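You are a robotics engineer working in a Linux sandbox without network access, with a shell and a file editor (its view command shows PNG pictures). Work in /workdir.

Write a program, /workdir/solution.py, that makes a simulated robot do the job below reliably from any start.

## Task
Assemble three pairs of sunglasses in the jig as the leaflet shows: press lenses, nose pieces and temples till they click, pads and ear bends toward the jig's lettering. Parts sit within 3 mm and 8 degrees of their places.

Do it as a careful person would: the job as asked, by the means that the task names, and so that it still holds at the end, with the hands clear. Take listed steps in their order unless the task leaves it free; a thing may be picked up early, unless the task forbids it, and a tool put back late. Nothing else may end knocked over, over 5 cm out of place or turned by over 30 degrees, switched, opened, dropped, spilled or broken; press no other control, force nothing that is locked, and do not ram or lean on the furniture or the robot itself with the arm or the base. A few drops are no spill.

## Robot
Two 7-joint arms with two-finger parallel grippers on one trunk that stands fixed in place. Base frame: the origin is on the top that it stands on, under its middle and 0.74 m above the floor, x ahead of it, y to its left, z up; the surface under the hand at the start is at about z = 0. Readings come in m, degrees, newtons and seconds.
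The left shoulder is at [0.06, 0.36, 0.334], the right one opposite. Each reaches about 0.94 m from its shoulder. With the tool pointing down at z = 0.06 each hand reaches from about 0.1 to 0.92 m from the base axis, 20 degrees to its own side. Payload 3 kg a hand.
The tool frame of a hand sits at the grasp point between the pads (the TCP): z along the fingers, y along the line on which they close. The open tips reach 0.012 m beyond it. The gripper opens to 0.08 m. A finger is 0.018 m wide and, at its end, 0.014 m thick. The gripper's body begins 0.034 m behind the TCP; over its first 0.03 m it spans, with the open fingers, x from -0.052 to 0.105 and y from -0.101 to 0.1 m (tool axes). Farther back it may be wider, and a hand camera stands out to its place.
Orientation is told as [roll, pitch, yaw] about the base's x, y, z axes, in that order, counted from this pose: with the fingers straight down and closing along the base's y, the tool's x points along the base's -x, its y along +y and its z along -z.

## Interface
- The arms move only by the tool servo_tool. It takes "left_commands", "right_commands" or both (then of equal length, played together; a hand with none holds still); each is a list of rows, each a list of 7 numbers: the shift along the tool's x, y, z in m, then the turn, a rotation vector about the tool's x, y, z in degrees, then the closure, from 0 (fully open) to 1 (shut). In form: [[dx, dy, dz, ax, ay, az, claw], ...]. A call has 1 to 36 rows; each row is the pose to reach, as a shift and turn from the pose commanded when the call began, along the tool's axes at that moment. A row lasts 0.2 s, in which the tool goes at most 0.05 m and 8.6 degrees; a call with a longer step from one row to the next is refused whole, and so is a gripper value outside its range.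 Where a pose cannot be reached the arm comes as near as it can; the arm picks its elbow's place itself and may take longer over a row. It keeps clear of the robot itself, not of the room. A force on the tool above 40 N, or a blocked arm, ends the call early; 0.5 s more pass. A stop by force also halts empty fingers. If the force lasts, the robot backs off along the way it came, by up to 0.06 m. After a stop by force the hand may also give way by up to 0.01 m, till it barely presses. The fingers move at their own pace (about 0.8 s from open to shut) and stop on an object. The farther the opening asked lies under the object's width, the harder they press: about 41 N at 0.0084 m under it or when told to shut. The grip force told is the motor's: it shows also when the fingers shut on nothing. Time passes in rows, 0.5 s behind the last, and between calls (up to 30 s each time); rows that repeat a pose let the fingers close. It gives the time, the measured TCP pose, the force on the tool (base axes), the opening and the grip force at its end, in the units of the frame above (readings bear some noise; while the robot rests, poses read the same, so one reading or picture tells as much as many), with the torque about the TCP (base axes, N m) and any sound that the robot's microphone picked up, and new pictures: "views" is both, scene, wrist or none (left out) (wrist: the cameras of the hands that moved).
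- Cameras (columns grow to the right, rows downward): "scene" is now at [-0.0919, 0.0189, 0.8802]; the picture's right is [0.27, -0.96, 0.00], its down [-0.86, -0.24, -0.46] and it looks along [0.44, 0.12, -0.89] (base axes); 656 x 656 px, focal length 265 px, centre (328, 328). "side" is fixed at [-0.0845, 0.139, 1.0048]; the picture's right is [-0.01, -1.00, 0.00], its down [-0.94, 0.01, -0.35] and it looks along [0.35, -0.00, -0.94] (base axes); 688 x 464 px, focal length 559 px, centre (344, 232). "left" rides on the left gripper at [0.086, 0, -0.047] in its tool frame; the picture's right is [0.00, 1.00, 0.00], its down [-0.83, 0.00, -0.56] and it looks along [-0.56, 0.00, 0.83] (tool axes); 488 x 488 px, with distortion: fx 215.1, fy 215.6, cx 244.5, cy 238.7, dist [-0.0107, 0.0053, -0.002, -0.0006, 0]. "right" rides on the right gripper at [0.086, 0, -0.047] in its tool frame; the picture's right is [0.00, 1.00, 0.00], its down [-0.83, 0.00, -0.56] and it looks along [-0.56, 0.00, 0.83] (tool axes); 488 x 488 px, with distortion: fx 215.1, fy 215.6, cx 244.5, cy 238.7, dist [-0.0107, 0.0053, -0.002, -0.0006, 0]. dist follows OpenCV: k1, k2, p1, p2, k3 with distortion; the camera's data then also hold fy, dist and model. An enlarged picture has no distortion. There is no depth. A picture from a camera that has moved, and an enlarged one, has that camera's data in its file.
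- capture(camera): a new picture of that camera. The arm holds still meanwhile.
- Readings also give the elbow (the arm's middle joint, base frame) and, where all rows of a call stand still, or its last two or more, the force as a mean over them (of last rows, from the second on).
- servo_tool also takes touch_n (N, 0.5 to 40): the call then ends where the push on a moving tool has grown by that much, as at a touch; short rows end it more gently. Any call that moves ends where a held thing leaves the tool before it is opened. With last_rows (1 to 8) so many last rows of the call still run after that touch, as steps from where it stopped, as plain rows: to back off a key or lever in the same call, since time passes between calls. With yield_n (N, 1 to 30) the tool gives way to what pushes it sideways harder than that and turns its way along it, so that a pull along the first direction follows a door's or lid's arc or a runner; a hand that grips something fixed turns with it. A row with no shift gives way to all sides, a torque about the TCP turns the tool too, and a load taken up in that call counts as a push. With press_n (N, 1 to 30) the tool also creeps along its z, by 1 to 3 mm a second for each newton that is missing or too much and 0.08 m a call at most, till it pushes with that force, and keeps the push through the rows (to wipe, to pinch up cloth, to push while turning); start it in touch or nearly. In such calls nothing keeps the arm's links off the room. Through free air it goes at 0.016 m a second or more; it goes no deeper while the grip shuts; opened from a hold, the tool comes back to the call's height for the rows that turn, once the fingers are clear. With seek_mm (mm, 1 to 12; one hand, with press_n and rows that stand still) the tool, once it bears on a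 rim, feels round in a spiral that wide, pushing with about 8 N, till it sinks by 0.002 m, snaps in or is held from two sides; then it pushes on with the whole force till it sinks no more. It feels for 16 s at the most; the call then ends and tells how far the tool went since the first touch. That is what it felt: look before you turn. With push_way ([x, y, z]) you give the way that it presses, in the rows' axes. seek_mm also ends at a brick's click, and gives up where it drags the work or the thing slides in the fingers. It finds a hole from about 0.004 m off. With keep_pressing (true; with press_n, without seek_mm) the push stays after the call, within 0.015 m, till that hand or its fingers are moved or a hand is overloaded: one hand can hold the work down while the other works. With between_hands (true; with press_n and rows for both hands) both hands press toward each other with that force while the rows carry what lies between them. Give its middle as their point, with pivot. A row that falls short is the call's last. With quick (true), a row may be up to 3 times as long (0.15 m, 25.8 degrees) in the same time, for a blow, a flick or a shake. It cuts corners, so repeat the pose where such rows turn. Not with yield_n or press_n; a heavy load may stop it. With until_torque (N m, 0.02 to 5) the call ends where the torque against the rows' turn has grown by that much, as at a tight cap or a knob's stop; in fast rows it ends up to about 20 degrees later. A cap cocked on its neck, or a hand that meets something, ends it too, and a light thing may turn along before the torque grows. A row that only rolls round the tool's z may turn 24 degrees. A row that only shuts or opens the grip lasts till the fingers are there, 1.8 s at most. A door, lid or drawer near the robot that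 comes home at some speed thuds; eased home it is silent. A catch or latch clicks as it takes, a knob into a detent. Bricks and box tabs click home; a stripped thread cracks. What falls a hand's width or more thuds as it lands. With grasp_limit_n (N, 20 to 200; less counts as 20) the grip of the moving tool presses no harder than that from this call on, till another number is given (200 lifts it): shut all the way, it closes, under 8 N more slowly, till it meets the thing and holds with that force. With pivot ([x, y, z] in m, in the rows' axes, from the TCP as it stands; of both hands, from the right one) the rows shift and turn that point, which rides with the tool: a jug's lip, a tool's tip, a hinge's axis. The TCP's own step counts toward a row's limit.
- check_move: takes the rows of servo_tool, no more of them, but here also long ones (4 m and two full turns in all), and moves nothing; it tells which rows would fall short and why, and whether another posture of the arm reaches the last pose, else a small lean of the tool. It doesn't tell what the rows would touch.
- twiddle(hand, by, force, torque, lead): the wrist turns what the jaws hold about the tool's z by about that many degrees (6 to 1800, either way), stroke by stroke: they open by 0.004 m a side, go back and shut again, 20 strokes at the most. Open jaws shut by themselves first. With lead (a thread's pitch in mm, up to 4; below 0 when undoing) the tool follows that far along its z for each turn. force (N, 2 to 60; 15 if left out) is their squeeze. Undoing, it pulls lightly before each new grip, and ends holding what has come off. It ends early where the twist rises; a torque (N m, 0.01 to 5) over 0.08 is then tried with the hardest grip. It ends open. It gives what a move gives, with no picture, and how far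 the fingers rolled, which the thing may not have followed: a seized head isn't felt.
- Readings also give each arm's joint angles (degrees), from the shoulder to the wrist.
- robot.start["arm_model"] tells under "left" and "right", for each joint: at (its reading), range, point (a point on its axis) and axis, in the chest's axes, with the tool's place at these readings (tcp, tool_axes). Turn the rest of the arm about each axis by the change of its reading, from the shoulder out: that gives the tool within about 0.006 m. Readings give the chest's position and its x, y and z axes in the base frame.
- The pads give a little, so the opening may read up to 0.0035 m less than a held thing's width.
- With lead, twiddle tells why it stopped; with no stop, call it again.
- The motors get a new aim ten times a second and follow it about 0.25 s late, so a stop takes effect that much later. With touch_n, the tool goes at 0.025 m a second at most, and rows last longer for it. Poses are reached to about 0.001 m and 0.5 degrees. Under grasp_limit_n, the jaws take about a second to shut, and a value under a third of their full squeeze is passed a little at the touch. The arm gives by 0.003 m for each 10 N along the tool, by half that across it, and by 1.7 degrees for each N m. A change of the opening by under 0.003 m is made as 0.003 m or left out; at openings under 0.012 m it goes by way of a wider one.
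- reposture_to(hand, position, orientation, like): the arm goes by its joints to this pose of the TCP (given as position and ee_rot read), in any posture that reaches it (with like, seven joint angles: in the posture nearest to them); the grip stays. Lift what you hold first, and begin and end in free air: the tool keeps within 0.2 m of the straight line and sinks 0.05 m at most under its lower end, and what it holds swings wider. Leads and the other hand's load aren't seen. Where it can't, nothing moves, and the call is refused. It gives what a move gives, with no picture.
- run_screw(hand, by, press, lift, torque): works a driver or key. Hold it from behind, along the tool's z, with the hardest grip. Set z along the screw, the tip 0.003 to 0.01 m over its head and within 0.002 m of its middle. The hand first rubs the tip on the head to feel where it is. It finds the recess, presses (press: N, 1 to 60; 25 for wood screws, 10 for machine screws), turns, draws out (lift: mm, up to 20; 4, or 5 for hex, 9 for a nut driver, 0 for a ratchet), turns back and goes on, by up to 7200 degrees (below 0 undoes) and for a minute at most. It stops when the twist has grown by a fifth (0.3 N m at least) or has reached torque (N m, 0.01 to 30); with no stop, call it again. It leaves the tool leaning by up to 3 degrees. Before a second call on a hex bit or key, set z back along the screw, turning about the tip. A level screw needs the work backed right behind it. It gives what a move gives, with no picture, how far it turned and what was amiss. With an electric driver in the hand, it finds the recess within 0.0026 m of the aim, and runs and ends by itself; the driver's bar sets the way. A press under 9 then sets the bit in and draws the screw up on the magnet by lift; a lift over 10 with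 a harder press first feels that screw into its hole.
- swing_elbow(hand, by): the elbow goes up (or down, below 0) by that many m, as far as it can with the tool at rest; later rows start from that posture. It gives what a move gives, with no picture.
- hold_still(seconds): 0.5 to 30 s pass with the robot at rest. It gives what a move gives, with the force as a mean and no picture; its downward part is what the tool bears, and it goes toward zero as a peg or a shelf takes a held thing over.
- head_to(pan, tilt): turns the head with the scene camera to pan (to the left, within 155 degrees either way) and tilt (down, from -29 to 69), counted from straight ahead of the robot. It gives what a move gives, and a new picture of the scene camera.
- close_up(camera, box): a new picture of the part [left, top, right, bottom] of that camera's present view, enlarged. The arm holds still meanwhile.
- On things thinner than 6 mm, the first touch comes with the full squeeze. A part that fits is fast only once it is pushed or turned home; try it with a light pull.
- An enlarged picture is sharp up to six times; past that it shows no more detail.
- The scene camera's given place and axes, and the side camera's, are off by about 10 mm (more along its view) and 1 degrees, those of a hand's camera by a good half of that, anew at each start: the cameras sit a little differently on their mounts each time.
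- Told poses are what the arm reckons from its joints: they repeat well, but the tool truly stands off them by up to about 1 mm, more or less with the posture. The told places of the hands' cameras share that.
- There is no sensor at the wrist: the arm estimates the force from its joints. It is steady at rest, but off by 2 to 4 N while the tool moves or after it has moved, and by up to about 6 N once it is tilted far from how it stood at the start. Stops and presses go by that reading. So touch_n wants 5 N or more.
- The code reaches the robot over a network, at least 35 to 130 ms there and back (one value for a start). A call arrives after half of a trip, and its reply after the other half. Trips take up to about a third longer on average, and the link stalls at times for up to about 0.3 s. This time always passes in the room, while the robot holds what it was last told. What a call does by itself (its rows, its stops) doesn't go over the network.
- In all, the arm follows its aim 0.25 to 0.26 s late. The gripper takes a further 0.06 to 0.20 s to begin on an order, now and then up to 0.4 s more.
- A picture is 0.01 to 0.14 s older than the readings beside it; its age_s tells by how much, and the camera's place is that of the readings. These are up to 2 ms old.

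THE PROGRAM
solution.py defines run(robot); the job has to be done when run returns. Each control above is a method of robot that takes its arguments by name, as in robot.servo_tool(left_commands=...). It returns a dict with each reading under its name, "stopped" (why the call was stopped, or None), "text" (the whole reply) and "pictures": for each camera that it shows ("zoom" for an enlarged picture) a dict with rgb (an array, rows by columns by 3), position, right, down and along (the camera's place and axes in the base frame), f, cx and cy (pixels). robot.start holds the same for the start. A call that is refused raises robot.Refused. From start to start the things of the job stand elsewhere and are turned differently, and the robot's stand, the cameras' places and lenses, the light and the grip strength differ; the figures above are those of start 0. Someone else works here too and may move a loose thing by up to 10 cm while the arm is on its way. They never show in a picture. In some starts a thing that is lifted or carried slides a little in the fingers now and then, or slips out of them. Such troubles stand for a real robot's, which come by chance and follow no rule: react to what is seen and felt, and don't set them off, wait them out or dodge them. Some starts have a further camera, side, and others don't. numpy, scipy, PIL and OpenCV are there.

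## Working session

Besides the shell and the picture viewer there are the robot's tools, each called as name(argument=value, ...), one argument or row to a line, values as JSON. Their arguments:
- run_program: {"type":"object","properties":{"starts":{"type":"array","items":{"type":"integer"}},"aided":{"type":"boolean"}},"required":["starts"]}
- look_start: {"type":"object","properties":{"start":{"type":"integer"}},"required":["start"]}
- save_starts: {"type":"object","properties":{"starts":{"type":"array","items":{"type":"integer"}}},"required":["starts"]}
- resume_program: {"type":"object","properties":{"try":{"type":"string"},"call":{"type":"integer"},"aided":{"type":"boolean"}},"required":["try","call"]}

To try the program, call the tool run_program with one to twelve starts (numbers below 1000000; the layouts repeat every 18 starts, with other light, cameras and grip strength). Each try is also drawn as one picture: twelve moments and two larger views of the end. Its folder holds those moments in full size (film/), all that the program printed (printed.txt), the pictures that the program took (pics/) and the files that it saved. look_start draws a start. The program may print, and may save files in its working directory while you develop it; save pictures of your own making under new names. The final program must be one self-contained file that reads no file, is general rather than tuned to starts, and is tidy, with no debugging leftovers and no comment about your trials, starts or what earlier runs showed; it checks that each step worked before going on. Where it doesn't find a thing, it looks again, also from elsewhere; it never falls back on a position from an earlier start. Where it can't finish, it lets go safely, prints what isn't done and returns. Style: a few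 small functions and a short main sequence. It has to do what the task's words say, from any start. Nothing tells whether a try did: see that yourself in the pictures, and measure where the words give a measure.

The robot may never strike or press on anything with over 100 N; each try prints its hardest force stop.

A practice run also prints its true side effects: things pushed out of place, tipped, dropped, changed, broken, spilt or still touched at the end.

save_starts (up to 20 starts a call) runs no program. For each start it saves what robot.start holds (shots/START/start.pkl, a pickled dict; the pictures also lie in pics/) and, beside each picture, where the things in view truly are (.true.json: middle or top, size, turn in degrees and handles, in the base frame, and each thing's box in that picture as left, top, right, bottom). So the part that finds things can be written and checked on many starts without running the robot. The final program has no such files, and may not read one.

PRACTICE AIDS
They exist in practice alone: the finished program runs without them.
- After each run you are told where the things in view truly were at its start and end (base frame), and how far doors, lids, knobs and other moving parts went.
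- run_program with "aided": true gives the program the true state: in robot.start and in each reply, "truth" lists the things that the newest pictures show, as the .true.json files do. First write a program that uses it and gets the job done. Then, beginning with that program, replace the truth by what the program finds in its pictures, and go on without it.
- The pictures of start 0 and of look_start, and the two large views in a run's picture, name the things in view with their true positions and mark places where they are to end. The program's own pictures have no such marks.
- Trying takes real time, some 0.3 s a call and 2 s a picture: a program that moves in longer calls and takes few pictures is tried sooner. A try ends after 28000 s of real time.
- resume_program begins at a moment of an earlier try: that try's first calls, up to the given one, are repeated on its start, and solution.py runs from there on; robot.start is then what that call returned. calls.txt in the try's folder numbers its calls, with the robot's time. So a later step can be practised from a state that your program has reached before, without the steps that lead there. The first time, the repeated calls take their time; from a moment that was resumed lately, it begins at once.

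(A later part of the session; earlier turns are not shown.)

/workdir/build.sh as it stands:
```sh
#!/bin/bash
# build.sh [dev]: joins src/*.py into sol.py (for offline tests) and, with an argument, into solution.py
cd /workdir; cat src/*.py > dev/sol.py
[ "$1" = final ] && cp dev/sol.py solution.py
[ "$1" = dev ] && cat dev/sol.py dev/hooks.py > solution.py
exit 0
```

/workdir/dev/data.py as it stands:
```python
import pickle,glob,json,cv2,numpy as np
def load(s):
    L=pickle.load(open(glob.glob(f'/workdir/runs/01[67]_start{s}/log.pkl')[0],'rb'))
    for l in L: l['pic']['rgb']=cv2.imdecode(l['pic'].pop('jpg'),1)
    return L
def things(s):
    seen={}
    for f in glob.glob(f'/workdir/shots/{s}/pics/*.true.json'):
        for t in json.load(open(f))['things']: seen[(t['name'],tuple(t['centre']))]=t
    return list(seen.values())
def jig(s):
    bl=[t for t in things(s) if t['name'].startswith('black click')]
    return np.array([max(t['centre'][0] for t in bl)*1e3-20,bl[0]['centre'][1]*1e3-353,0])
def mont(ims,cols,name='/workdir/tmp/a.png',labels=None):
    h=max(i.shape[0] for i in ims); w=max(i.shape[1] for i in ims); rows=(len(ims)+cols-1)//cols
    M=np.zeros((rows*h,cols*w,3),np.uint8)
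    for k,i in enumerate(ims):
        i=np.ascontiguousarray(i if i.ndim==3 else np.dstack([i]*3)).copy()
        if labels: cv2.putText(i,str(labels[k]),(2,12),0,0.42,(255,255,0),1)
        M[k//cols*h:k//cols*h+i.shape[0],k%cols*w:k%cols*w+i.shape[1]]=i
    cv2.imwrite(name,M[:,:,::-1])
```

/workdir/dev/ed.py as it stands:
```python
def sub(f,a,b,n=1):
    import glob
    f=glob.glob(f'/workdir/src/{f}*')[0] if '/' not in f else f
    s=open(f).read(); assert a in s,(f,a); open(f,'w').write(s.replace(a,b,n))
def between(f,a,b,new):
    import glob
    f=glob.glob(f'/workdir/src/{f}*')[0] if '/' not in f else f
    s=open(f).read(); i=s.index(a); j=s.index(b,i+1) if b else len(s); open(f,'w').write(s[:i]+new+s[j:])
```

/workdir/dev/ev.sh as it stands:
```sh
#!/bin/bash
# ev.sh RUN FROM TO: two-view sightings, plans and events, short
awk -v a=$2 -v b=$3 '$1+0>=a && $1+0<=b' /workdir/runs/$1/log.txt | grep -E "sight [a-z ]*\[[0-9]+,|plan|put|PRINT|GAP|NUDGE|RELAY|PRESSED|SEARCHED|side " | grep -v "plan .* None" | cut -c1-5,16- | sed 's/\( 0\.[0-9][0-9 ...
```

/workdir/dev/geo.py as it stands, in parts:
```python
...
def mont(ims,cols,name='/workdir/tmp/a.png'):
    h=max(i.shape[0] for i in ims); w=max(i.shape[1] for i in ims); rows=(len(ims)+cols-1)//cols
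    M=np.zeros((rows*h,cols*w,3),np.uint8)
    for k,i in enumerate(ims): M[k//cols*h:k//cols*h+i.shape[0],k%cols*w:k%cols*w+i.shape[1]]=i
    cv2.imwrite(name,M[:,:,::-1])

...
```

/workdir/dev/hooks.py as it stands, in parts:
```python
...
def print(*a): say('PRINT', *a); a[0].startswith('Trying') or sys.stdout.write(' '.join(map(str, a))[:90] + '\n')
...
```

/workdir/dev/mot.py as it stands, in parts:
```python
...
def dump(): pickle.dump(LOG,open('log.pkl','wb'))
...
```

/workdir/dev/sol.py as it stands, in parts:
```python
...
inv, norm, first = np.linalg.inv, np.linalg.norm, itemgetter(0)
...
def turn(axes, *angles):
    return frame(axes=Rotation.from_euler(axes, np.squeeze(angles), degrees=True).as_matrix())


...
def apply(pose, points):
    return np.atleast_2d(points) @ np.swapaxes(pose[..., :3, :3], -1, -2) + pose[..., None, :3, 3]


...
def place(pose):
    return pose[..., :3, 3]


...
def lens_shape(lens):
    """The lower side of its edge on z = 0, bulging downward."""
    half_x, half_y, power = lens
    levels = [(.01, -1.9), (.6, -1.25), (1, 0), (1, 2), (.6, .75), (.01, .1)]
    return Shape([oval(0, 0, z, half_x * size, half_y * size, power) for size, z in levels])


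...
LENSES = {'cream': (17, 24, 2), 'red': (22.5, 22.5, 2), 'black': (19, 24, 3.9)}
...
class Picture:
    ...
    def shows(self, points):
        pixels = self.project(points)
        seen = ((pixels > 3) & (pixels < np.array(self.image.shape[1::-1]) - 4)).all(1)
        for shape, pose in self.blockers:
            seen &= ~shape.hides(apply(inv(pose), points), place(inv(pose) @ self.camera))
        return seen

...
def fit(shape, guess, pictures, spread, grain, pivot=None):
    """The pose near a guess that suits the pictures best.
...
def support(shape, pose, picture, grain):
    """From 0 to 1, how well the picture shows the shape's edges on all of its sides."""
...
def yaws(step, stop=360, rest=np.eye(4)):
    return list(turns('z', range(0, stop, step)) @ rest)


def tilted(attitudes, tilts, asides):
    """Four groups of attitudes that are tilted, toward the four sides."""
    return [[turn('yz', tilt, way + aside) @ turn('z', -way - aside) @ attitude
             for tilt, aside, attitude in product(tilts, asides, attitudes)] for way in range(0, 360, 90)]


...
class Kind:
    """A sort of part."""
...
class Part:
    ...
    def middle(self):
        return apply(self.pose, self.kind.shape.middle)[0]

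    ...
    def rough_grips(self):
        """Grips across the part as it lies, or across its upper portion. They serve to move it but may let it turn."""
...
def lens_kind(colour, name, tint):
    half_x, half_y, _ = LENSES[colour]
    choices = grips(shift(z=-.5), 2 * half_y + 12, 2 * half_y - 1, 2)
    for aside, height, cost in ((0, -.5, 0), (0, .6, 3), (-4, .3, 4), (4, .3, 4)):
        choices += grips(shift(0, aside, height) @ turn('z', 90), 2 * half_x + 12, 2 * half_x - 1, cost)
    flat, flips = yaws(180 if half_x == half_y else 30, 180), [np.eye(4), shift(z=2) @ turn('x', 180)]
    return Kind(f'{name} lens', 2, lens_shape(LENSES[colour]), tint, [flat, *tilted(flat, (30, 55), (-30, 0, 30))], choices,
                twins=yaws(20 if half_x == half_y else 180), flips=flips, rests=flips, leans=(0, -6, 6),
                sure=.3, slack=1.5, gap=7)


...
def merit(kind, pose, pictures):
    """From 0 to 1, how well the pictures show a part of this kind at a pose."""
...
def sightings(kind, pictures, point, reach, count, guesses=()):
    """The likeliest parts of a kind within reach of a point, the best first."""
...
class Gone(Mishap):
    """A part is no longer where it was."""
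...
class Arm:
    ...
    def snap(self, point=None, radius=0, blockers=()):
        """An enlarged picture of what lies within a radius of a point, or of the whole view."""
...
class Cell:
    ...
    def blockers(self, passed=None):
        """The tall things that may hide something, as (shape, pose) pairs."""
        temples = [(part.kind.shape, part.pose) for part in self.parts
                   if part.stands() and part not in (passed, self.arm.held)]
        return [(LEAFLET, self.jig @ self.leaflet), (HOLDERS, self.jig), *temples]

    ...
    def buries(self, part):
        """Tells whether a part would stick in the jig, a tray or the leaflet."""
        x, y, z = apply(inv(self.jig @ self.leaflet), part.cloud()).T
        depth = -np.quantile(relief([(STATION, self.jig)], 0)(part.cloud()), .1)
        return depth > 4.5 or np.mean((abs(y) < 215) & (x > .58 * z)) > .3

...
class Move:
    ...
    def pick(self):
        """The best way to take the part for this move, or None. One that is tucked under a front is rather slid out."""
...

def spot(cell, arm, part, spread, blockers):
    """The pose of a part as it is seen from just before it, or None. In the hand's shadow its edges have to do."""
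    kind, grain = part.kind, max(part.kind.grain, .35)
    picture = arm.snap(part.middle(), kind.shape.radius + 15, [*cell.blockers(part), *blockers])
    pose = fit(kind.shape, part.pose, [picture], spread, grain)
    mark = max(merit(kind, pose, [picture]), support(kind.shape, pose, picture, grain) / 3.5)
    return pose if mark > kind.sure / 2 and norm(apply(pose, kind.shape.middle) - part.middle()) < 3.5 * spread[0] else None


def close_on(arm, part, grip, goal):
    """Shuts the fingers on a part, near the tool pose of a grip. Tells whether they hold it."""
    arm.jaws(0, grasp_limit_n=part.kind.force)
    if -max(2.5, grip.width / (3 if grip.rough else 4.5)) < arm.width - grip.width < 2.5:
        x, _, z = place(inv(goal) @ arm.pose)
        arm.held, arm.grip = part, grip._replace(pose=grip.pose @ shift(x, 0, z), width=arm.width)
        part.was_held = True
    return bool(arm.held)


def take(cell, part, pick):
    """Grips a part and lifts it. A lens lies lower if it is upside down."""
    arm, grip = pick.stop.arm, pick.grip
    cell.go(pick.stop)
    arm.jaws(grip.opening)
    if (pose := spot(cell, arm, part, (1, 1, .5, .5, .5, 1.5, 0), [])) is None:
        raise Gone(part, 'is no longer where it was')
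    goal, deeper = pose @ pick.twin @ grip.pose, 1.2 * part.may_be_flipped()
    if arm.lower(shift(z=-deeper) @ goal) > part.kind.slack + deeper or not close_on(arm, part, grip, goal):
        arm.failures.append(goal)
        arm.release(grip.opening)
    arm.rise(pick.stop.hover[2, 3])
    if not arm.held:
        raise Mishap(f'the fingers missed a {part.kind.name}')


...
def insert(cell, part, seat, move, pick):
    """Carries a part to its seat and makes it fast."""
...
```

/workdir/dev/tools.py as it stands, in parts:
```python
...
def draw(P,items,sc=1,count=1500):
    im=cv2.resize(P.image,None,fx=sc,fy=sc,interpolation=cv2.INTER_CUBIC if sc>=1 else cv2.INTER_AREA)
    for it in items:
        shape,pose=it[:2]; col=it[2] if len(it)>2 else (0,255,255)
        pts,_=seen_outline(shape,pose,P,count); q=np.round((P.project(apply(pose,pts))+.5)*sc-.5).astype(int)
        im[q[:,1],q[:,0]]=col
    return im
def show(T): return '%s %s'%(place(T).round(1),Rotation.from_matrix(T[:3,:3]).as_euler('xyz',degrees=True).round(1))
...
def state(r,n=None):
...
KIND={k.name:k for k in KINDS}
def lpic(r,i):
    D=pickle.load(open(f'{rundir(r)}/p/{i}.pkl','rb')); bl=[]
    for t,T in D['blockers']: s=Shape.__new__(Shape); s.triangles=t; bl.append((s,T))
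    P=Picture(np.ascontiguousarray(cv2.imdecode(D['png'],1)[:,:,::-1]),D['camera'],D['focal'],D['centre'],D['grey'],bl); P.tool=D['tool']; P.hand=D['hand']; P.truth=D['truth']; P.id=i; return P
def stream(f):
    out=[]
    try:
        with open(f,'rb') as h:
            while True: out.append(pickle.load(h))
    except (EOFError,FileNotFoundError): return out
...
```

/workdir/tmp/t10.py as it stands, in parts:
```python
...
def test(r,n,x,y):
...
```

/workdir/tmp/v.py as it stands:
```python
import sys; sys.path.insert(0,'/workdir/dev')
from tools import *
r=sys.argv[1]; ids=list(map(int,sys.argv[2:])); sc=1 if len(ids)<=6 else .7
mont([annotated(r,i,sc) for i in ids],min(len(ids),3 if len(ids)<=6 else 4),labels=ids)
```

View /workdir/tmp/a.png

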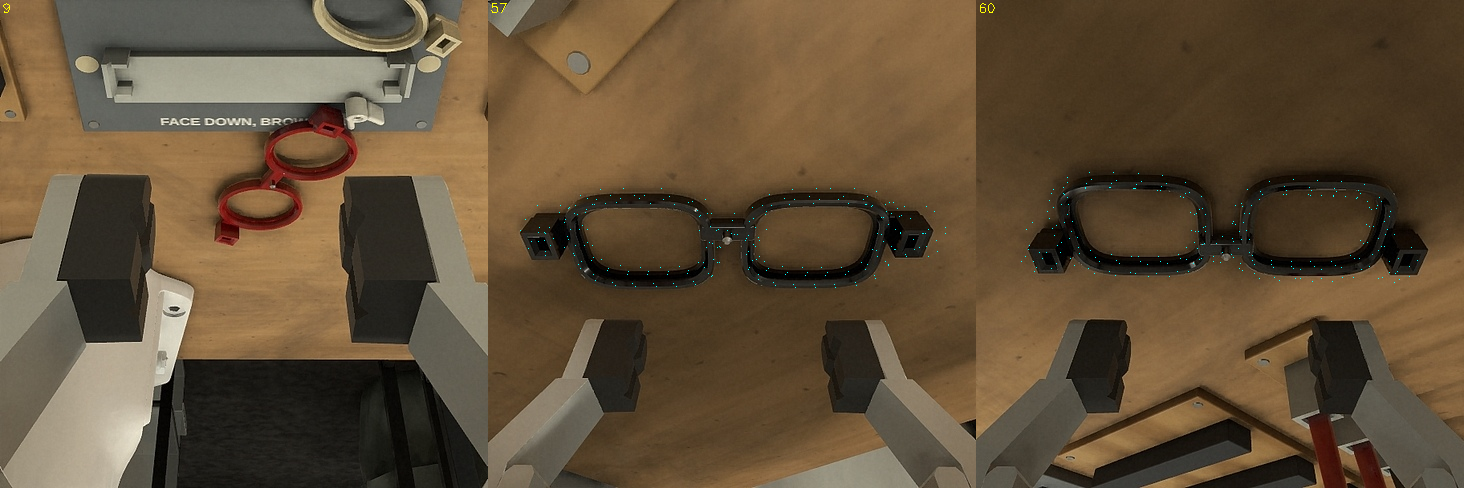

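```bash
cd /workdir && cat > tmp/w1.py <<'E'
import sys; sys.path.insert(0,'/workdir/dev')
from tools import *
rows=[]
for d in sorted(glob.glob('/workdir/runs/%s*'%sys.argv[1])):
    seen=0
    for name,ids,g,T,a in stream(d+'/fits.pkl'):
        if name in KIND and a and tuple(a[0])==(1,1,.5,.5,.5,1.5,0):
            seen+=1
            if seen>26: break
            k=KIND[name]; P=lpic(d,ids[0]); gr=max(k.grain,.35)
            W=fit(k.shape,g,[P],(3,3,.5,.5,.5,3,0),gr)
            s1,s2=support(k.shape,T,P,gr),support(k.shape,W,P,gr)
            m1,m2=merit(k,T,[P]),merit(k,W,[P])
            mid=lambda X:apply(X,k.shape.middle)[0]
            rows.append((d[-12:],name,ids[0],s1,s2,m1,m2,norm(mid(T)-mid(g)),norm(mid(W)-mid(g)),norm(mid(W)-mid(T))))
pickle.dump(rows,open('/workdir/tmp/w1_%s.pkl'%sys.argv[1],'wb'))
E
(time python tmp/w1.py 038) 2>&1 | tail -3 & (time python tmp/w1.py 039) 2>&1 | tail -3; wait
python - <<'E'
import pickle,numpy as np
R=pickle.load(open('/workdir/tmp/w1_038.pkl','rb'))+pickle.load(open('/workdir/tmp/w1_039.pkl','rb'))
print(len(R))
for r in R:
    if r[9]>.8 or r[7]>2.5: print(r[0],r[1],r[2],'sup %.2f %.2f merit %.2f %.2f shift %.1f %.1f diff %.1f'%r[3:])
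E
```

```text
real	0m27.432s
user	0m25.986s
sys	0m1.203s
real	0m30.279s
user	0m28.906s
sys	0m1.379s
501
/038_start59 nose piece 69 sup 0.18 0.20 merit 0.11 0.12 shift 2.0 3.4 diff 1.5
/038_start72 cream front 50 sup 0.06 0.09 merit 0.03 0.04 shift 1.5 12.3 diff 12.3
/038_start72 red front 61 sup 0.46 0.67 merit 0.26 0.40 shift 1.1 0.4 diff 1.3
/038_start72 cream temple 145 sup 0.73 0.74 merit 0.65 0.67 shift 0.6 3.9 diff 4.0
/038_start72 cream temple 149 sup 0.68 0.47 merit 0.46 0.31 shift 1.3 2.9 diff 1.7
/038_start72 red temple 157 sup 0.81 0.81 merit 0.58 0.57 shift 0.8 1.7 diff 1.0
/038_start72 black temple 161 sup 0.82 0.82 merit 0.59 0.60 shift 1.5 2.6 diff 1.2
/038_start72 black temple 165 sup 0.87 0.89 merit 0.66 0.64 shift 1.3 2.5 diff 1.3
/038_start74 red front 56 sup 0.44 0.50 merit 0.24 0.29 shift 1.5 0.7 diff 1.0
/038_start74 cream temple 142 sup 0.71 0.76 merit 0.63 0.67 shift 1.4 3.9 diff 2.9
/038_start74 cream temple 146 sup 0.70 0.63 merit 0.66 0.57 shift 1.0 1.7 diff 1.5
/038_start74 red temple 154 sup 0.82 0.90 merit 0.61 0.67 shift 1.3 3.0 diff 2.1
/038_start74 black temple 158 sup 0.79 0.88 merit 0.58 0.64 shift 1.5 3.4 diff 2.5
/038_start74 black temple 162 sup 0.74 0.83 merit 0.58 0.66 shift 1.4 4.2 diff 3.4
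/038_start75 black front 54 sup 0.47 0.49 merit 0.32 0.34 shift 0.6 0.7 diff 1.0
/038_start75 cream temple 110 sup 0.42 0.78 merit 0.38 0.71 shift 0.5 3.4 diff 3.6
/038_start76 black front 80 sup 0.36 0.41 merit 0.22 0.28 shift 1.0 0.5 diff 1.1
/038_start76 cream temple 158 sup 0.50 0.34 merit 0.27 0.17 shift 1.8 3.4 diff 1.7
/038_start76 red temple 162 sup 0.78 0.78 merit 0.62 0.62 shift 1.9 4.4 diff 2.6
/038_start76 red temple 166 sup 0.81 0.83 merit 0.62 0.65 shift 1.6 3.3 diff 1.9
/038_start76 black temple 170 sup 0.77 0.83 merit 0.59 0.65 shift 1.0 4.6 diff 3.9
/038_start76 black temple 174 sup 0.63 0.58 merit 0.49 0.45 shift 0.9 5.3 diff 4.6
/038_start78 cream temple 147 sup 0.59 0.59 merit 0.47 0.48 shift 2.7 3.0 diff 0.4
/038_start78 black temple 159 sup 0.90 0.92 merit 0.68 0.69 shift 0.9 2.8 diff 2.0
/038_start78 black temple 163 sup 0.28 0.39 merit 0.19 0.27 shift 0.9 2.0 diff 1.2
/038_start79 black front 57 sup 0.34 0.30 merit 0.19 0.17 shift 3.1 3.1 diff 0.1
/038_start79 red temple 234 sup 0.89 0.87 merit 0.62 0.57 shift 0.5 3.2 diff 2.8
/038_start79 red temple 238 sup 0.89 0.90 merit 0.64 0.63 shift 1.9 3.6 diff 1.8
/038_start79 black temple 242 sup 0.73 0.83 merit 0.50 0.57 shift 0.9 3.0 diff 2.2
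/038_start79 black temple 246 sup 0.88 0.79 merit 0.64 0.55 shift 0.7 3.5 diff 2.9
/038_start80 nose piece 139 sup 0.05 0.05 merit 0.00 0.00 shift 1.0 8.4 diff 8.1
/038_start80 cream temple 148 sup 0.62 0.40 merit 0.32 0.20 shift 2.2 3.5 diff 1.5
/038_start80 red temple 156 sup 0.76 0.77 merit 0.58 0.58 shift 0.9 2.0 diff 1.3
/038_start80 red temple 160 sup 0.73 0.75 merit 0.51 0.52 shift 1.5 2.7 diff 1.5
/038_start80 black temple 164 sup 0.73 0.74 merit 0.53 0.54 shift 0.8 2.7 diff 2.1
/038_start80 black temple 168 sup 0.54 0.67 merit 0.41 0.52 shift 1.1 2.3 diff 1.2
/038_start81 cream temple 163 sup 0.28 0.18 merit 0.15 0.10 shift 3.2 3.8 diff 1.1
/038_start81 red temple 171 sup 0.76 0.88 merit 0.53 0.60 shift 0.6 1.4 diff 1.5
/038_start81 red temple 175 sup 0.88 0.87 merit 0.61 0.63 shift 0.7 1.5 diff 1.1
/038_start81 black temple 179 sup 0.79 0.90 merit 0.57 0.66 shift 1.0 0.9 diff 1.4
/038_start82 cream temple 130 sup 0.39 0.23 merit 0.33 0.18 shift 1.2 6.6 diff 5.7
/038_start82 cream temple 134 sup 0.45 0.28 merit 0.40 0.25 shift 1.2 2.6 diff 1.7
/038_start82 red temple 138 sup 0.74 0.84 merit 0.57 0.65 shift 0.6 1.5 diff 0.9
/038_start82 red temple 142 sup 0.61 0.74 merit 0.48 0.57 shift 0.5 1.9 diff 1.6
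/038_start84 black front 88 sup 0.59 0.37 merit 0.39 0.23 shift 0.5 3.5 diff 3.5
/038_start84 cream temple 144 sup 0.81 0.82 merit 0.69 0.70 shift 0.7 2.0 diff 1.8
/038_start84 black temple 164 sup 0.86 0.85 merit 0.67 0.67 shift 2.1 3.1 diff 1.2
/038_start87 nose piece 63 sup 0.22 0.13 merit 0.14 0.08 shift 1.0 7.2 diff 8.1
/038_start87 cream temple 136 sup 0.46 0.47 merit 0.30 0.30 shift 1.6 1.5 diff 1.1
/038_start87 cream temple 140 sup 0.37 0.37 merit 0.25 0.24 shift 1.9 3.8 diff 2.9
/038_start87 red temple 144 sup 0.81 0.72 merit 0.60 0.53 shift 0.9 2.1 diff 1.3
/038_start87 black temple 152 sup 0.68 0.85 merit 0.48 0.60 shift 1.1 1.9 diff 0.9
/038_start87 black temple 156 sup 0.29 0.28 merit 0.18 0.18 shift 2.6 3.7 diff 1.4
039_start103 black front 57 sup 0.35 0.59 merit 0.20 0.38 shift 0.3 4.7 diff 4.6
039_start103 black front 60 sup 0.31 0.36 merit 0.19 0.22 shift 2.7 6.2 diff 4.0
039_start103 cream temple 162 sup 0.44 0.62 merit 0.34 0.48 shift 2.4 1.6 diff 0.9
039_start103 red temple 166 sup 0.93 0.94 merit 0.69 0.67 shift 4.2 4.8 diff 1.6
039_start103 red temple 169 sup 0.92 0.92 merit 0.66 0.69 shift 4.2 4.3 diff 0.3
039_start103 red temple 172 sup 0.93 0.93 merit 0.68 0.68 shift 4.4 4.7 diff 1.1
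039_start103 red temple 175 sup 0.89 0.91 merit 0.66 0.66 shift 4.1 5.0 diff 2.1
039_start103 red temple 178 sup 0.91 0.90 merit 0.65 0.66 shift 4.2 4.2 diff 0.1
039_start103 red temple 181 sup 0.90 0.95 merit 0.68 0.73 shift 4.2 4.4 diff 0.8
/039_start77 green lens 100 sup 0.67 0.38 merit 0.44 0.23 shift 0.7 1.2 diff 1.5
/039_start83 black front 91 sup 0.57 0.47 merit 0.38 0.31 shift 0.4 1.4 diff 1.2
/039_start83 cream temple 256 sup 0.59 0.81 merit 0.53 0.71 shift 0.6 3.4 diff 3.5
/039_start83 red temple 268 sup 0.84 0.85 merit 0.61 0.60 shift 0.8 1.7 diff 1.0
/039_start85 cream front 57 sup 0.10 0.12 merit 0.04 0.05 shift 3.7 9.4 diff 6.0
/039_start85 cream temple 139 sup 0.60 0.34 merit 0.37 0.21 shift 1.1 3.5 diff 4.2
/039_start85 red temple 147 sup 0.85 0.90 merit 0.66 0.71 shift 0.6 1.1 diff 1.0
/039_start85 red temple 151 sup 0.61 0.48 merit 0.39 0.32 shift 0.6 2.6 diff 2.1
/039_start85 black temple 155 sup 0.71 0.74 merit 0.53 0.58 shift 1.0 1.9 diff 1.4
/039_start85 black temple 162 sup 0.31 0.23 merit 0.22 0.17 shift 1.4 2.2 diff 1.2
/039_start86 red front 60 sup 0.05 0.06 merit 0.01 0.01 shift 2.1 6.2 diff 6.2
/039_start86 red front 66 sup 0.48 0.64 merit 0.23 0.33 shift 1.9 1.0 diff 1.0
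/039_start86 cream temple 151 sup 0.62 0.58 merit 0.45 0.43 shift 0.9 0.3 diff 1.1
/039_start86 cream temple 155 sup 0.26 0.42 merit 0.18 0.29 shift 0.5 1.5 diff 1.6
/039_start86 red temple 159 sup 0.72 0.60 merit 0.57 0.48 shift 1.3 5.7 diff 4.4
/039_start86 red temple 163 sup 0.81 0.82 merit 0.60 0.62 shift 0.4 1.5 diff 1.2
/039_start86 black temple 167 sup 0.67 0.73 merit 0.50 0.54 shift 1.1 2.0 diff 1.0
/039_start86 black temple 171 sup 0.74 0.60 merit 0.59 0.46 shift 1.5 7.4 diff 5.9
/039_start88 cream temple 178 sup 0.71 0.67 merit 0.64 0.60 shift 0.5 1.1 diff 1.1
/039_start88 red temple 186 sup 0.82 0.80 merit 0.61 0.59 shift 1.3 2.5 diff 1.3
/039_start88 red temple 190 sup 0.81 0.82 merit 0.62 0.64 shift 1.5 2.8 diff 1.4
/039_start88 black temple 194 sup 0.80 0.85 merit 0.62 0.64 shift 1.3 2.9 diff 1.6
/039_start88 black temple 198 sup 0.82 0.81 merit 0.61 0.61 shift 1.7 2.6 diff 1.1
/039_start89 black front 58 sup 0.55 0.45 merit 0.39 0.29 shift 1.4 1.5 diff 1.4
/039_start89 nose piece 72 sup 0.51 0.28 merit 0.28 0.13 shift 0.6 2.9 diff 2.4
/039_start89 nose piece 130 sup 0.03 0.04 merit 0.00 0.00 shift 3.9 5.2 diff 2.1
/039_start89 cream temple 170 sup 0.60 0.61 merit 0.53 0.54 shift 0.7 2.3 diff 2.5
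/039_start89 cream temple 174 sup 0.74 0.66 merit 0.68 0.60 shift 0.6 2.0 diff 1.4
/039_start89 red temple 178 sup 0.83 0.84 merit 0.65 0.66 shift 1.1 2.4 diff 1.5
/039_start89 red temple 182 sup 0.78 0.80 merit 0.60 0.60 shift 1.3 2.1 diff 1.1
/039_start89 black temple 186 sup 0.78 0.81 merit 0.60 0.61 shift 0.9 2.7 diff 2.0
/039_start89 black temple 190 sup 0.75 0.70 merit 0.58 0.56 shift 1.1 2.2 diff 1.3
/039_start91 cream temple 125 sup 0.14 0.34 merit 0.08 0.18 shift 3.9 6.7 diff 2.8
/039_start91 red temple 140 sup 0.80 0.86 merit 0.59 0.65 shift 1.0 2.7 diff 1.8
/039_start91 black temple 144 sup 0.86 0.88 merit 0.60 0.61 shift 0.6 2.1 diff 1.5
/039_start95 cream temple 135 sup 0.60 0.35 merit 0.35 0.17 shift 1.1 4.4 diff 5.5
/039_start95 cream temple 139 sup 0.80 0.69 merit 0.74 0.63 shift 0.4 1.6 diff 1.3
/039_start95 red temple 143 sup 0.74 0.91 merit 0.52 0.64 shift 1.4 1.8 diff 0.8
/039_start95 red temple 147 sup 0.92 0.93 merit 0.66 0.67 shift 1.4 2.9 diff 1.8
/039_start95 black temple 151 sup 0.85 0.84 merit 0.59 0.59 shift 1.6 2.8 diff 1.6
/039_start95 black temple 155 sup 0.86 0.85 merit 0.66 0.65 shift 1.3 2.6 diff 1.4
/039_start96 cream front 57 sup 0.08 0.20 merit 0.04 0.12 shift 1.9 21.9 diff 23.6
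/039_start96 black front 75 sup 0.48 0.32 merit 0.34 0.21 shift 1.2 3.3 diff 2.1
/039_start96 brown lens 117 sup 0.91 0.91 merit 0.63 0.63 shift 3.0 3.0 diff 0.0
/039_start96 cream temple 207 sup 0.54 0.40 merit 0.40 0.29 shift 0.4 4.8 diff 4.9
/039_start96 red temple 215 sup 0.93 0.93 merit 0.74 0.73 shift 1.0 1.6 diff 0.9
/039_start96 red temple 219 sup 0.71 0.88 merit 0.56 0.70 shift 2.8 3.9 diff 2.6
/039_start96 black temple 223 sup 0.72 0.88 merit 0.55 0.67 shift 1.0 3.7 diff 2.8
/039_start99 red temple 216 sup 0.85 0.83 merit 0.63 0.62 shift 1.4 2.5 diff 1.2
/039_start99 black temple 220 sup 0.83 0.86 merit 0.63 0.62 shift 0.9 2.9 diff 2.1
/039_start99 black temple 224 sup 0.89 0.90 merit 0.70 0.71 shift 1.7 2.8 diff 1.3
```

```bash
cd /workdir && python - <<'E'
import sys; sys.path.insert(0,'dev')
from ed import *
between('80','def spot(','def close_on(','''def spot(cell, arm, part, spread, blockers):
    """The pose of a part as it is seen from just before it, or None.

    In the hand's shadow its edges have to do. The clearer it shows, the farther off it may have been found."""
    kind, grain = part.kind, max(part.kind.grain, .35)
    picture = arm.snap(part.middle(), kind.shape.radius + 15, [*cell.blockers(part), *blockers])
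    poses = [fit(kind.shape, part.pose, [picture], np.r_[wide * spread[0], wide * spread[1], spread[2:]], grain)
             for wide in (1, 3, 3)]
    marks = [max(merit(kind, pose, [picture]), support(kind.shape, pose, picture, grain) / 3.5) for pose in poses]
    best = np.argmax(np.multiply(marks, (1.4, 1, 1)))
    clarity, distance = marks[best] / kind.sure, norm(apply(poses[best], kind.shape.middle) - part.middle())
    return poses[best] if clarity > .5 and distance < 2.4 * (1 + clarity) * spread[0] else None


''')
sub('80','''        raise Gone(part, 'is no longer where it was')
    goal, deeper''','''        arm.failures.append(pick.stop.pose)
        raise Gone(part, 'is no longer where it was')
    goal, deeper''')
E
./build.sh; bash dev/ev.sh 039_start77 0 2000 | grep -n -i -E "green|PRINT|NUDGE" | head -40; python tmp/v.py 039_start77 98 99 100 101 102
```

```text
2: 98 sight green lens [28, 29] 0.72 [-74 -165 22][0 -0 5]  tilt 0
3: 102 sight green lens [30, 31] 0.52 [-77 -259 15][25 -1 1]  tilt 24
44: 391 sight green lens [91, 92] 0.63 [-75 -165 23][-0 0 5]  tilt 0
45: 391 plan green lens left cost 0 open 50 pick [-75 -165 35][-0 -0 -84]
47: 405 GAP green lens 4.5
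48: 422 PRESSED green lens True
49: 427 sight green lens [96, 97] 0.51 [-77 -259 15][24 -2 1]  tilt 24
50: 427 plan green lens left cost 10 open 48 rough pick [-76 -252 28][0 35 80]
52: 456 sight green lens [98, 99] 0.54 [-76 -260 15][23 -3 1]  tilt 24
53: 456 plan green lens left cost 9 open 49 rough pick [-75 -252 28][0 -24 -109]
54: 467 the fingers missed a green lens.
55: 473 sight green lens [101, 102] 0.06 [-64 -256 12][41 -76 115]  tilt 90
56: 473 a green lens is no longer where it was.
57: 515 sight green lens [114, 115, 114, 115] 0.56 [71 -33 15][2 -1 -0]  tilt 0
58: 523 sight green lens [116, 117, 116, 117] 0.49 [71 -32 15 ][0 1 -0 ]  tilt 0
59: 528 sight green lens [118, 119, 118, 119] 0.48 [71 -32 15][0 -1 0]  tilt 0
60: 587 SEARCHED missing ['green lens']
61: 615 sight green lens [150, 151, 150, 151] 0.49 [71 -32 15][-0 0 -0]  tilt 0
62: 665 SEARCHED missing ['green lens']
63: 665 a green lens was not found.
64: 694 sight green lens [178, 179, 178, 179] 0.55 [71 -32 15][-0 -0 0]  tilt 0
65: 701 sight green lens [180, 181, 180, 181] 0.53 [71 -32 15 ][0 -0 0]  tilt 0
66: 773 SEARCHED missing ['green lens']
67: 773 a green lens was not found.
68: 807 sight green lens [214, 215, 214, 215] 0.50 [71 -32 15][-0 0 -0]  tilt 0
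69: 852 SEARCHED missing ['green lens']
70: 852 a green lens was not found.
71: 853 PRINT Stopped: gave up on a green lens.
72: 853 PRINT Not done: green lens of the black pair, N of the cream pair, nose piece of the red pair, nose piece of the bl
```

View /workdir/tmp/a.png

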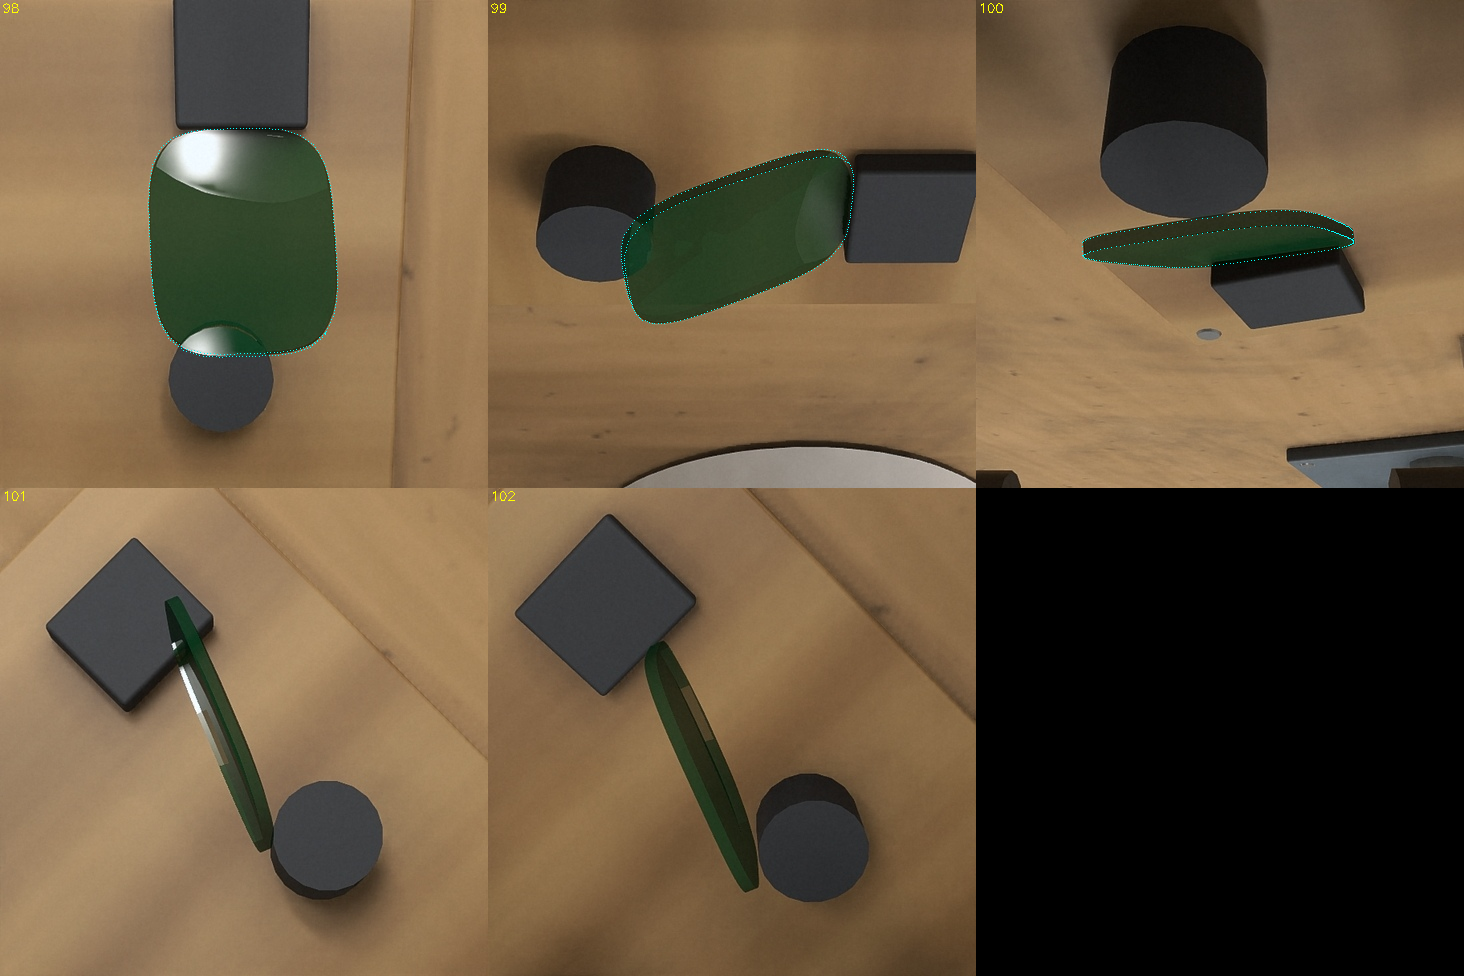

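```bash
cd /workdir && for r in $(ls runs | grep -E "^03[0-9]_start(5|23|41|59|95)$"); do echo == $r; bash dev/ev.sh $r 0 3000 | grep -E -i "green|NUDGE" | cut -c1-110 | head -16; done; cat tmp/t10.py; cat tmp/why.py | head -40
```

```text
== 030_start41
 95 sight green lens [27, 28] 0.49 [-75 -259 15][26 -2 2]  tilt 24
 363 sight green lens [86, 87] 0.60 [-73 -165 24][0 1 4]  tilt 0
 363 plan green lens left cost 0 open 50 pick [-73 -165 35][-1 0 -85] put [72 -33 32][0 -0 -90]
 377 GAP green lens 5.0
 389 PRESSED green lens True
 397 sight green lens [91, 92] 0.53 [-75 -259 15][23 -1 2]  tilt 24
 397 ASIDE NUDGE
 408 a green lens is no longer where it was.
 419 sight green lens [96, 97] 0.60 [-76 -260 18][15 0 -23]  tilt 15
 427 sight green lens [98, 99] 0.56 [-76 -260 18][15 0 -22]  tilt 15
 427 plan green lens left cost 1 open 50 pick [-77 -261 31][0 24 67] put [72 31 33][0 40 -90]
 446 sight green lens [100, 101] 0.62 [-77 -259 16][-14 -1 157]  tilt 15
 446 plan green lens left cost 4 open 50 pick [-76 -258 32][-1 -15 -112] put [72 27 34][-6 -30 90]
 459 the fingers missed a green lens.
 471 sight green lens [103, 104] 0.55 [-76 -260 18][-14 -1 157]  tilt 15
 471 plan green lens left cost 0 open 50 pick [-76 -261 30][1 16 67] put [72 31 33][-0 30 -90]
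== 033_start41
 113 sight green lens [31, 32] 0.49 [-76 -259 16][23 -3 0]  tilt 24
 381 sight green lens [86, 87] 0.66 [-74 -165 24][1 -0 5]  tilt 0
 381 plan green lens left cost 0 open 50 pick [-74 -165 35][0 1 -84]
 395 GAP green lens 4.2
 407 PRESSED green lens True
 412 sight green lens [91, 92] 0.45 [-76 -259 17 ][25 -3 -0]  tilt 24
 412 ASIDE NUDGE
 425 a green lens is no longer where it was.
 432 sight green lens [96, 97] 0.54 [-78 -260 19][16 -0 -13]  tilt 15
 432 plan green lens left cost 5 open 47 rough pick [-77 -259 28][-0 35 80]
 470 sight green lens [98, 99] 0.61 [-78 -260 18][14 0 -12]  tilt 15
 470 plan green lens left cost 6 open 47 rough pick [-78 -258 30][0 54 80]
 490 GAP green lens -1.3
 500 sight green lens [102, 103] 0.64 [234 346 2 ][-0 -1 1]  tilt 0
 500 plan green lens left cost 0 open 50 pick [234 346 13][1 -0 -88]
 527 a green lens cannot be set down as it is held.
== 037_start59
 91 sight green lens [26, 27] 0.61 [-74 -165 24][2 0 5]  tilt 0
 95 sight green lens [28, 29] 0.38 [-75 -258 18][26 -7 -0]  tilt 24
 379 sight green lens [89, 90] 0.68 [-74 -165 23][0 -0 5]  tilt 0
 379 plan green lens left cost 0 open 50 pick [-74 -165 35][0 0 -84]
 393 GAP green lens 4.3
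 409 PRESSED green lens True
 414 sight green lens [94, 95] 0.52 [-76 -258 14][24 -0 2]  tilt 24
 414 ASIDE NUDGE
 428 sight green lens [96, 97] 0.50 [-69 -258 15][26 2 -4]  tilt 24
 428 ASIDE NUDGE
 441 sight green lens [98, 99] 0.47 [-69 -258 16][24 0 -3 ]  tilt 24
 441 ASIDE NUDGE
 453 sight green lens [100, 101] 0.01 [-30 -260 23][37 -1 -5]  tilt 24
 453 a green lens is no longer where it was.
 463 sight green lens [103, 104] 0.55 [-69 -258 15][25 1 -3 ]  tilt 24
 467 sight green lens [105, 106] 0.54 [-69 -259 15][25 1 -2]  tilt 24
== 038_start59
 99 sight green lens [28, 29] 0.46 [-74 -165 24][1 -0 5]  tilt 0
 103 sight green lens [30, 31] 0.51 [-76 -257 16][26 -2 0]  tilt 24
 293 ASIDE NUDGE
 320 ASIDE NUDGE
 339 ASIDE NUDGE
 370 ASIDE NUDGE
 475 ASIDE NUDGE
== 039_start95
 96 sight green lens [27, 28] 0.48 [-75 -259 16][23 -3 0]  tilt 24
 411 sight green lens [97, 98] 0.60 [-73 -165 23][0 0 6]  tilt 0
 411 plan green lens left cost 0 open 50 pick [-73 -165 35][-0 0 -83]
 425 GAP green lens 3.8
 443 PRESSED green lens True
 448 sight green lens [102, 103] 0.47 [-75 -259 16][25 -3 0]  tilt 24
 448 plan green lens left cost 9 open 49 rough pick [-75 -251 29][0 -24 -109]
 459 the fingers missed a green lens.
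 464 sight green lens [105, 106] 0.65 [-74 -254 17 ][-21 -19 135]  tilt 29
 464 plan green lens left cost 5 open 50 pick [-70 -257 32][20 17 51]
 482 GAP green lens 5.6
 498 PRESSED green lens True
import sys; sys.path.insert(0,'/workdir/tmp')
from why import *
class Stop_(Exception): pass
def go(self,stop): raise Stop_(stop)
Cell.go=go; Arm.jaws=lambda *a,**k:None
import sol
och=sol.cheapest
def test(r,n,x,y):
    c=state(r,n); p=near(c,x,y)
    for b in c.arms: b.width=30
    print(r,p.kind.name,show(inv(c.jig)@p.pose),'tucks',c.tucks(p),'tries',p.tries); t=time.time()
    p.tries=1
    k=move_aside(c,p).pick(); print(' pick',k and (k.stop.arm.name,k.grip.cost,show(inv(c.jig)@k.stop.pose@DOWN)),time.time()-t); t=time.time()
    last=[]
    def ch(o,pr,*a):
        r=och(o,pr,*a); last.append(r); return r
    sol.cheapest=ch
    try: nudge(c,p)
    except Stop_ as s: o=last[-1]; print(' nudge %.1f'%o[0],o[1][0].arm.name,show(inv(c.jig)@o[1][0].pose@DOWN),o[1][1:],time.time()-t)
    except Mishap as e: print(' ',e,time.time()-t)
    sol.cheapest=och
if __name__=='__main__':
    test('036_start42',644,-19,3); test('036_start37',661,57,215); test('036_start40',725,40,-83); test('036_start46',1794,-35,6); test('036_start46',1819,-39,-39); test('036_start46',1829,-35,-72)
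import sys; sys.path.insert(0,'/workdir/dev')
from tools import *
def why(room,pose,hand,load,jb):
    points = room.points[norm(room.points[:, :2] - place(pose)[:2], axis=1) < 240]
    sn = clearance(pose[None], hand, points, 4)[0]
    if sn<.2: return 'snug%.1f'%sn
    line = frame(np.outer(np.arange(8, 210, 8), UP)) @ pose
    overhead = points[points[:, 2] > max(35, place(pose)[2] - 20)]
    r = np.minimum(clearance(line, hand, points), clearance(line@load[1], load[0], overhead))
    free = (np.minimum.accumulate(r) > .2) & (np.minimum(r, clearance(line@load[1], load[0], points)) > 5)
    h = np.nonzero(free[4:])[0] + 4
    if not len(h): return 'line'
    ch=room.arm.chain; hover=line[h[0]]
    high=ch.postures(hover)
    if not len(high): return 'noIK'
    low,us=ch.solve(pose,high)
    if not us.any(): return 'noIKlow'
    rm=room.around_arm(np.vstack([high,low])).reshape(2,-1).min(0)
    o=room.posture(pose,hover,jb)
    if o: return 'OK%.1f'%o[0]
    return 'post '+' '.join('r%d/j%d/q%d'%(a,b,c) for a,b,c,u in zip(rm,np.abs(high-low).max(1),low[:,2],us) if u)
def table(c,part,pose=None,rough=False,arms=None,only=None):
    pose=part.pose if pose is None else pose; k=part.kind
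    for a in arms or c.arms:
        room=c.room(a,part); C=Counter(); ex={}
        for i,(tw,g) in enumerate([*product(k.twins,k.grips),*product([np.eye(4)],part.rough_grips() if rough else [])]):
            T=pose@tw@g.pose
            if T[2,2]<-.55 and abs(T[2,1])<.6:
                w=why(room,T,hand_boxes(g.width,g.opening),(k.box,inv(g.pose)),a.joints); key=w[:4].rstrip('0123456789.-'); C[key]+=1; ex.setdefault(key,[]).append((w,int(angle(-T[:3,2],UP)),round(float(g.cost),1)))
        print(a.name,dict(C)); 
        for key in ex:
            if key in('OK','post'): print('   ',ex[key][:6])
            if key=='snug': print('   best snug',max(ex[key],key=lambda e:float(e[0][4:])))
def first_state(r):
    ns=sorted(int(f.split('/')[-1][:-4]) for f in glob.glob(rundir(r)+'/s/*.pkl')); c=state(r,ns[0])
    for b in c.arms: b.joints,b.pose,b.width=b.parked,b.parking,30
    return c
def near(c,x,y): return min(c.parts,key=lambda p:norm(place(inv(c.jig)@p.pose)[:2]-(x,y)))
if __name__=='__main__':
    r,x,y=sys.argv[1],float(sys.argv[2]),float(sys.argv[3]); c=first_state(r); p=near(c,x,y)
```

```bash
cd /workdir && python - <<'E'
import sys; sys.path.insert(0,'dev')
from ed import *
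sub('40',"""    return Kind(f'{name} lens', 2, lens_shape(LENSES[colour]), tint, [flat, *tilted(flat, (30, 55), (-30, 0, 30))], choices,
""","""    attitudes = [flat, *tilted(flat, (30, 55), (-30, 0, 30)), yaws(10, rest=turn('y', 85))]
    return Kind(f'{name} lens', 2, lens_shape(LENSES[colour]), tint, attitudes, choices,
""")
E
./build.sh; cat > tmp/w2.py <<'E'
import sys; sys.path.insert(0,'/workdir/dev')
from tools import *
r='039_start77'; c=state(r,467); k=KIND['green lens']
part=[p for p in c.parts if p.kind is k and not p.seat][0]
P=[lpic(r,i) for i in (101,102)]
t=time.time(); f=sightings(k,P,part.middle(),20,1,[part.pose]); print(time.time()-t)
for p in f[:4]: print('%.2f'%p.merit,show(inv(c.jig)@p.pose),c.buries(p))
mont([draw(p,[(k.shape,f[0].pose)],1,300) for p in P],2)
pickle.dump(f[0].pose,open('/workdir/tmp/edge.pkl','wb'))
true=f[0].middle()
for i in range(103,215):
    p=lpic(r,i)
    if p.focal<400 and p.shows(true[None])[0]:
        d=place(p.camera)+p.camera[:3,2]*(14-p.camera[2,3])/p.camera[2,2]
        if np.abs(d-true)[:2].max()<80:
            g=sightings(k,[p],d,80,2); print(i,int(p.focal),(d-true).round(),[('%.2f'%q.merit,int(norm(q.middle()-true))) for q in g[:3]])
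E
python tmp/w2.py
```

```text
1.8274776935577393
0.28 [ -72.4 -261.1   24.2] [83.9 82.7 61.8] False
0.13 [ -70.4 -259.6   14.1] [121.8  88.1  99.8] True
0.10 [ -71.3 -257.1   15.4] [165.6  88.4 138.6] True
0.09 [ -71.3 -258.4   22.9] [ -91.5   76.9 -115.1] False
```

View /workdir/tmp/a.png

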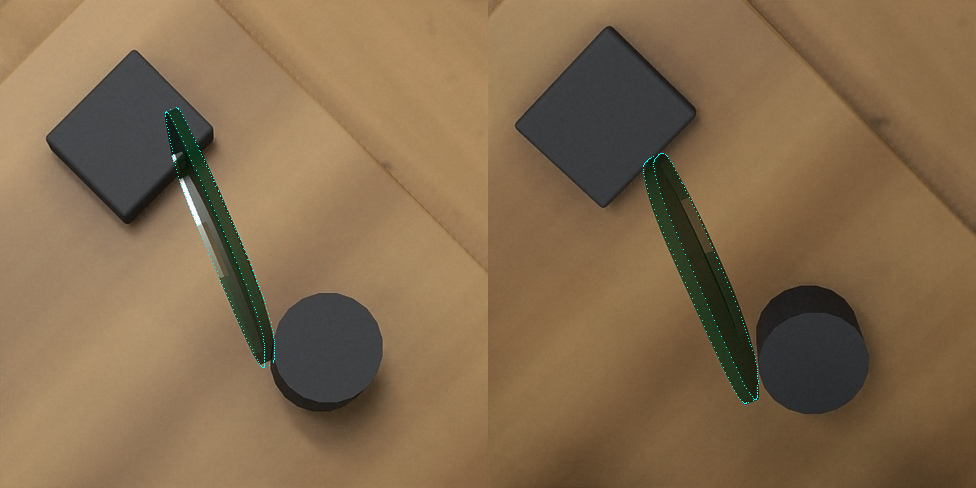

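```bash
cd /workdir && cat > tmp/w3.py <<'E'
import sys; sys.path.insert(0,'/workdir/tmp')
from t10 import *
r='039_start77'; c=state(r,467); k=KIND['green lens']
part=[p for p in c.parts if p.kind is k and not p.seat][0]; part.pose=pickle.load(open('/workdir/tmp/edge.pkl','rb')); true=part.middle()
for i in range(103,250):
    try: p=lpic(r,i)
    except Exception: break
    if p.shows(true[None])[0]:
        d=place(p.camera)+p.camera[:3,2]*(14-p.camera[2,3])/p.camera[2,2]
        ctr=p.camera[:3,:3]@np.r_[(244-p.centre)/p.focal,1]; d=place(p.camera)+ctr*(14-p.camera[2,3])/ctr[2]
        if np.abs(d-true)[:2].max()<90:
            g=sightings(k,[p],d,80,2); print(i,int(p.focal),(d-true).round(),[('%.2f'%q.merit,int(norm(q.middle()-true))) for q in g[:3]])
import t10
t10.state=lambda *a:c
print(len(part.rough_grips()),Counter((round(g.width),round(g.cost)) for g in part.rough_grips()).most_common(8))
test(r,467,-72,-261)
E
python tmp/w3.py
```

```text
103 513 [ 50.  46. -10.] [('0.22', 17), ('0.15', 19)]
142 558 [ 20. -84. -10.] []
145 513 [ 21.  66. -10.] [('0.18', 26), ('0.08', 21), ('0.07', 20)]
172 510 [-88.  13. -10.] []
173 513 [ 62.  14. -10.] [('0.13', 19), ('0.10', 13)]
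206 558 [ 27. -84. -10.] []
209 558 [ 26.  66. -10.] [('0.28', 11), ('0.27', 14), ('0.04', 18)]
198 [((47, 11), 82), ((48, 10), 42), ((47, 10), 36), ((48, 11), 12), ((48, 9), 12), ((47, 12), 12), ((47, 9), 2)]
039_start77 green lens [ -72.4 -261.1   24.2] [83.9 82.7 61.8] tucks False tries 1
 pick ('left', np.float64(9.437224764551408), '[ -70.6 -262.3   40.5] [  0.  -24.  160.1]') 2.010002374649048
 nudge 19.4 left [ -89.6 -259.5   54.8] [   0.  -15. -137.] (array([45.,  0.,  0.]), 0) 2.957610607147217
```

```bash
cd /workdir && ls runs/039_start77/s | sort -n | tr '\n' ' '; grep -n "WORK" runs/039_start77/log.txt | sed -n 10,16p; sed -n 466,470p runs/039_start77/calls.txt | cut -c1-120; echo "039_start77 468" > tmp/resume.txt; ./build.sh dev
```

```text
140.pkl 169.pkl 207.pkl 238.pkl 278.pkl 313.pkl 349.pkl 386.pkl 422.pkl 451.pkl 468.pkl 587.pkl 666.pkl 774.pkl 629: 451   895  189 WORK green lens black (72, 33, 15.6)
653: 468   930  197 WORK green lens black (72, 33, 15.6)
780: 587  1146  266 WORK green lens black (72, 33, 15.6)
864: 666  1274  294 WORK green lens black (72, 33, 15.6)
978: 774  1458  345 WORK green lens black (72, 33, 15.6)
466 932.2 s reposture_to
467 934.3 s reposture_to
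468 934.4 s close_up
469 936.3 s reposture_to
470 936.4 s close_up
```

```bash
cd /workdir && sed -n 462,466p runs/039_start77/calls.txt | cut -c1-120; sed -n 648,654p runs/039_start77/log.txt | cut -c1-150
```

```text
462 925.0 s servo_tool
463 926.4 s servo_tool
464 928.4 s servo_tool
465 929.8 s servo_tool
466 932.2 s reposture_to
 465   925  197    . servo l  [ 246.2 -335.    27.9] [  -1  -24 -111] F [0 1 0] w4.3   
 466   926  197    . servo l  [ 246.2 -335.    27.9] [  -1  -24 -111] F [0 1 0] w50.0   
 467   928  197    . servo l  [ 239.2 -333.1   67.9] [  -1  -24 -111] F [-1  2  0] w50.0   
 467   928  197 PRINT Trying again: the fingers missed a green lens.
 468   930  197    . servo l  [ 238.5 -333.4   87.8] [  -1  -24 -111] F [-1  2  0] w50.0   
 468   930  197 WORK green lens black (72, 33, 15.6)
 469   932  197    . repos l  [ 288.2 -289.7   80.8] [-23   4 -33] F [-1  2  1] w50.0 q[ 55  42  15 101  23  31  14]  
```

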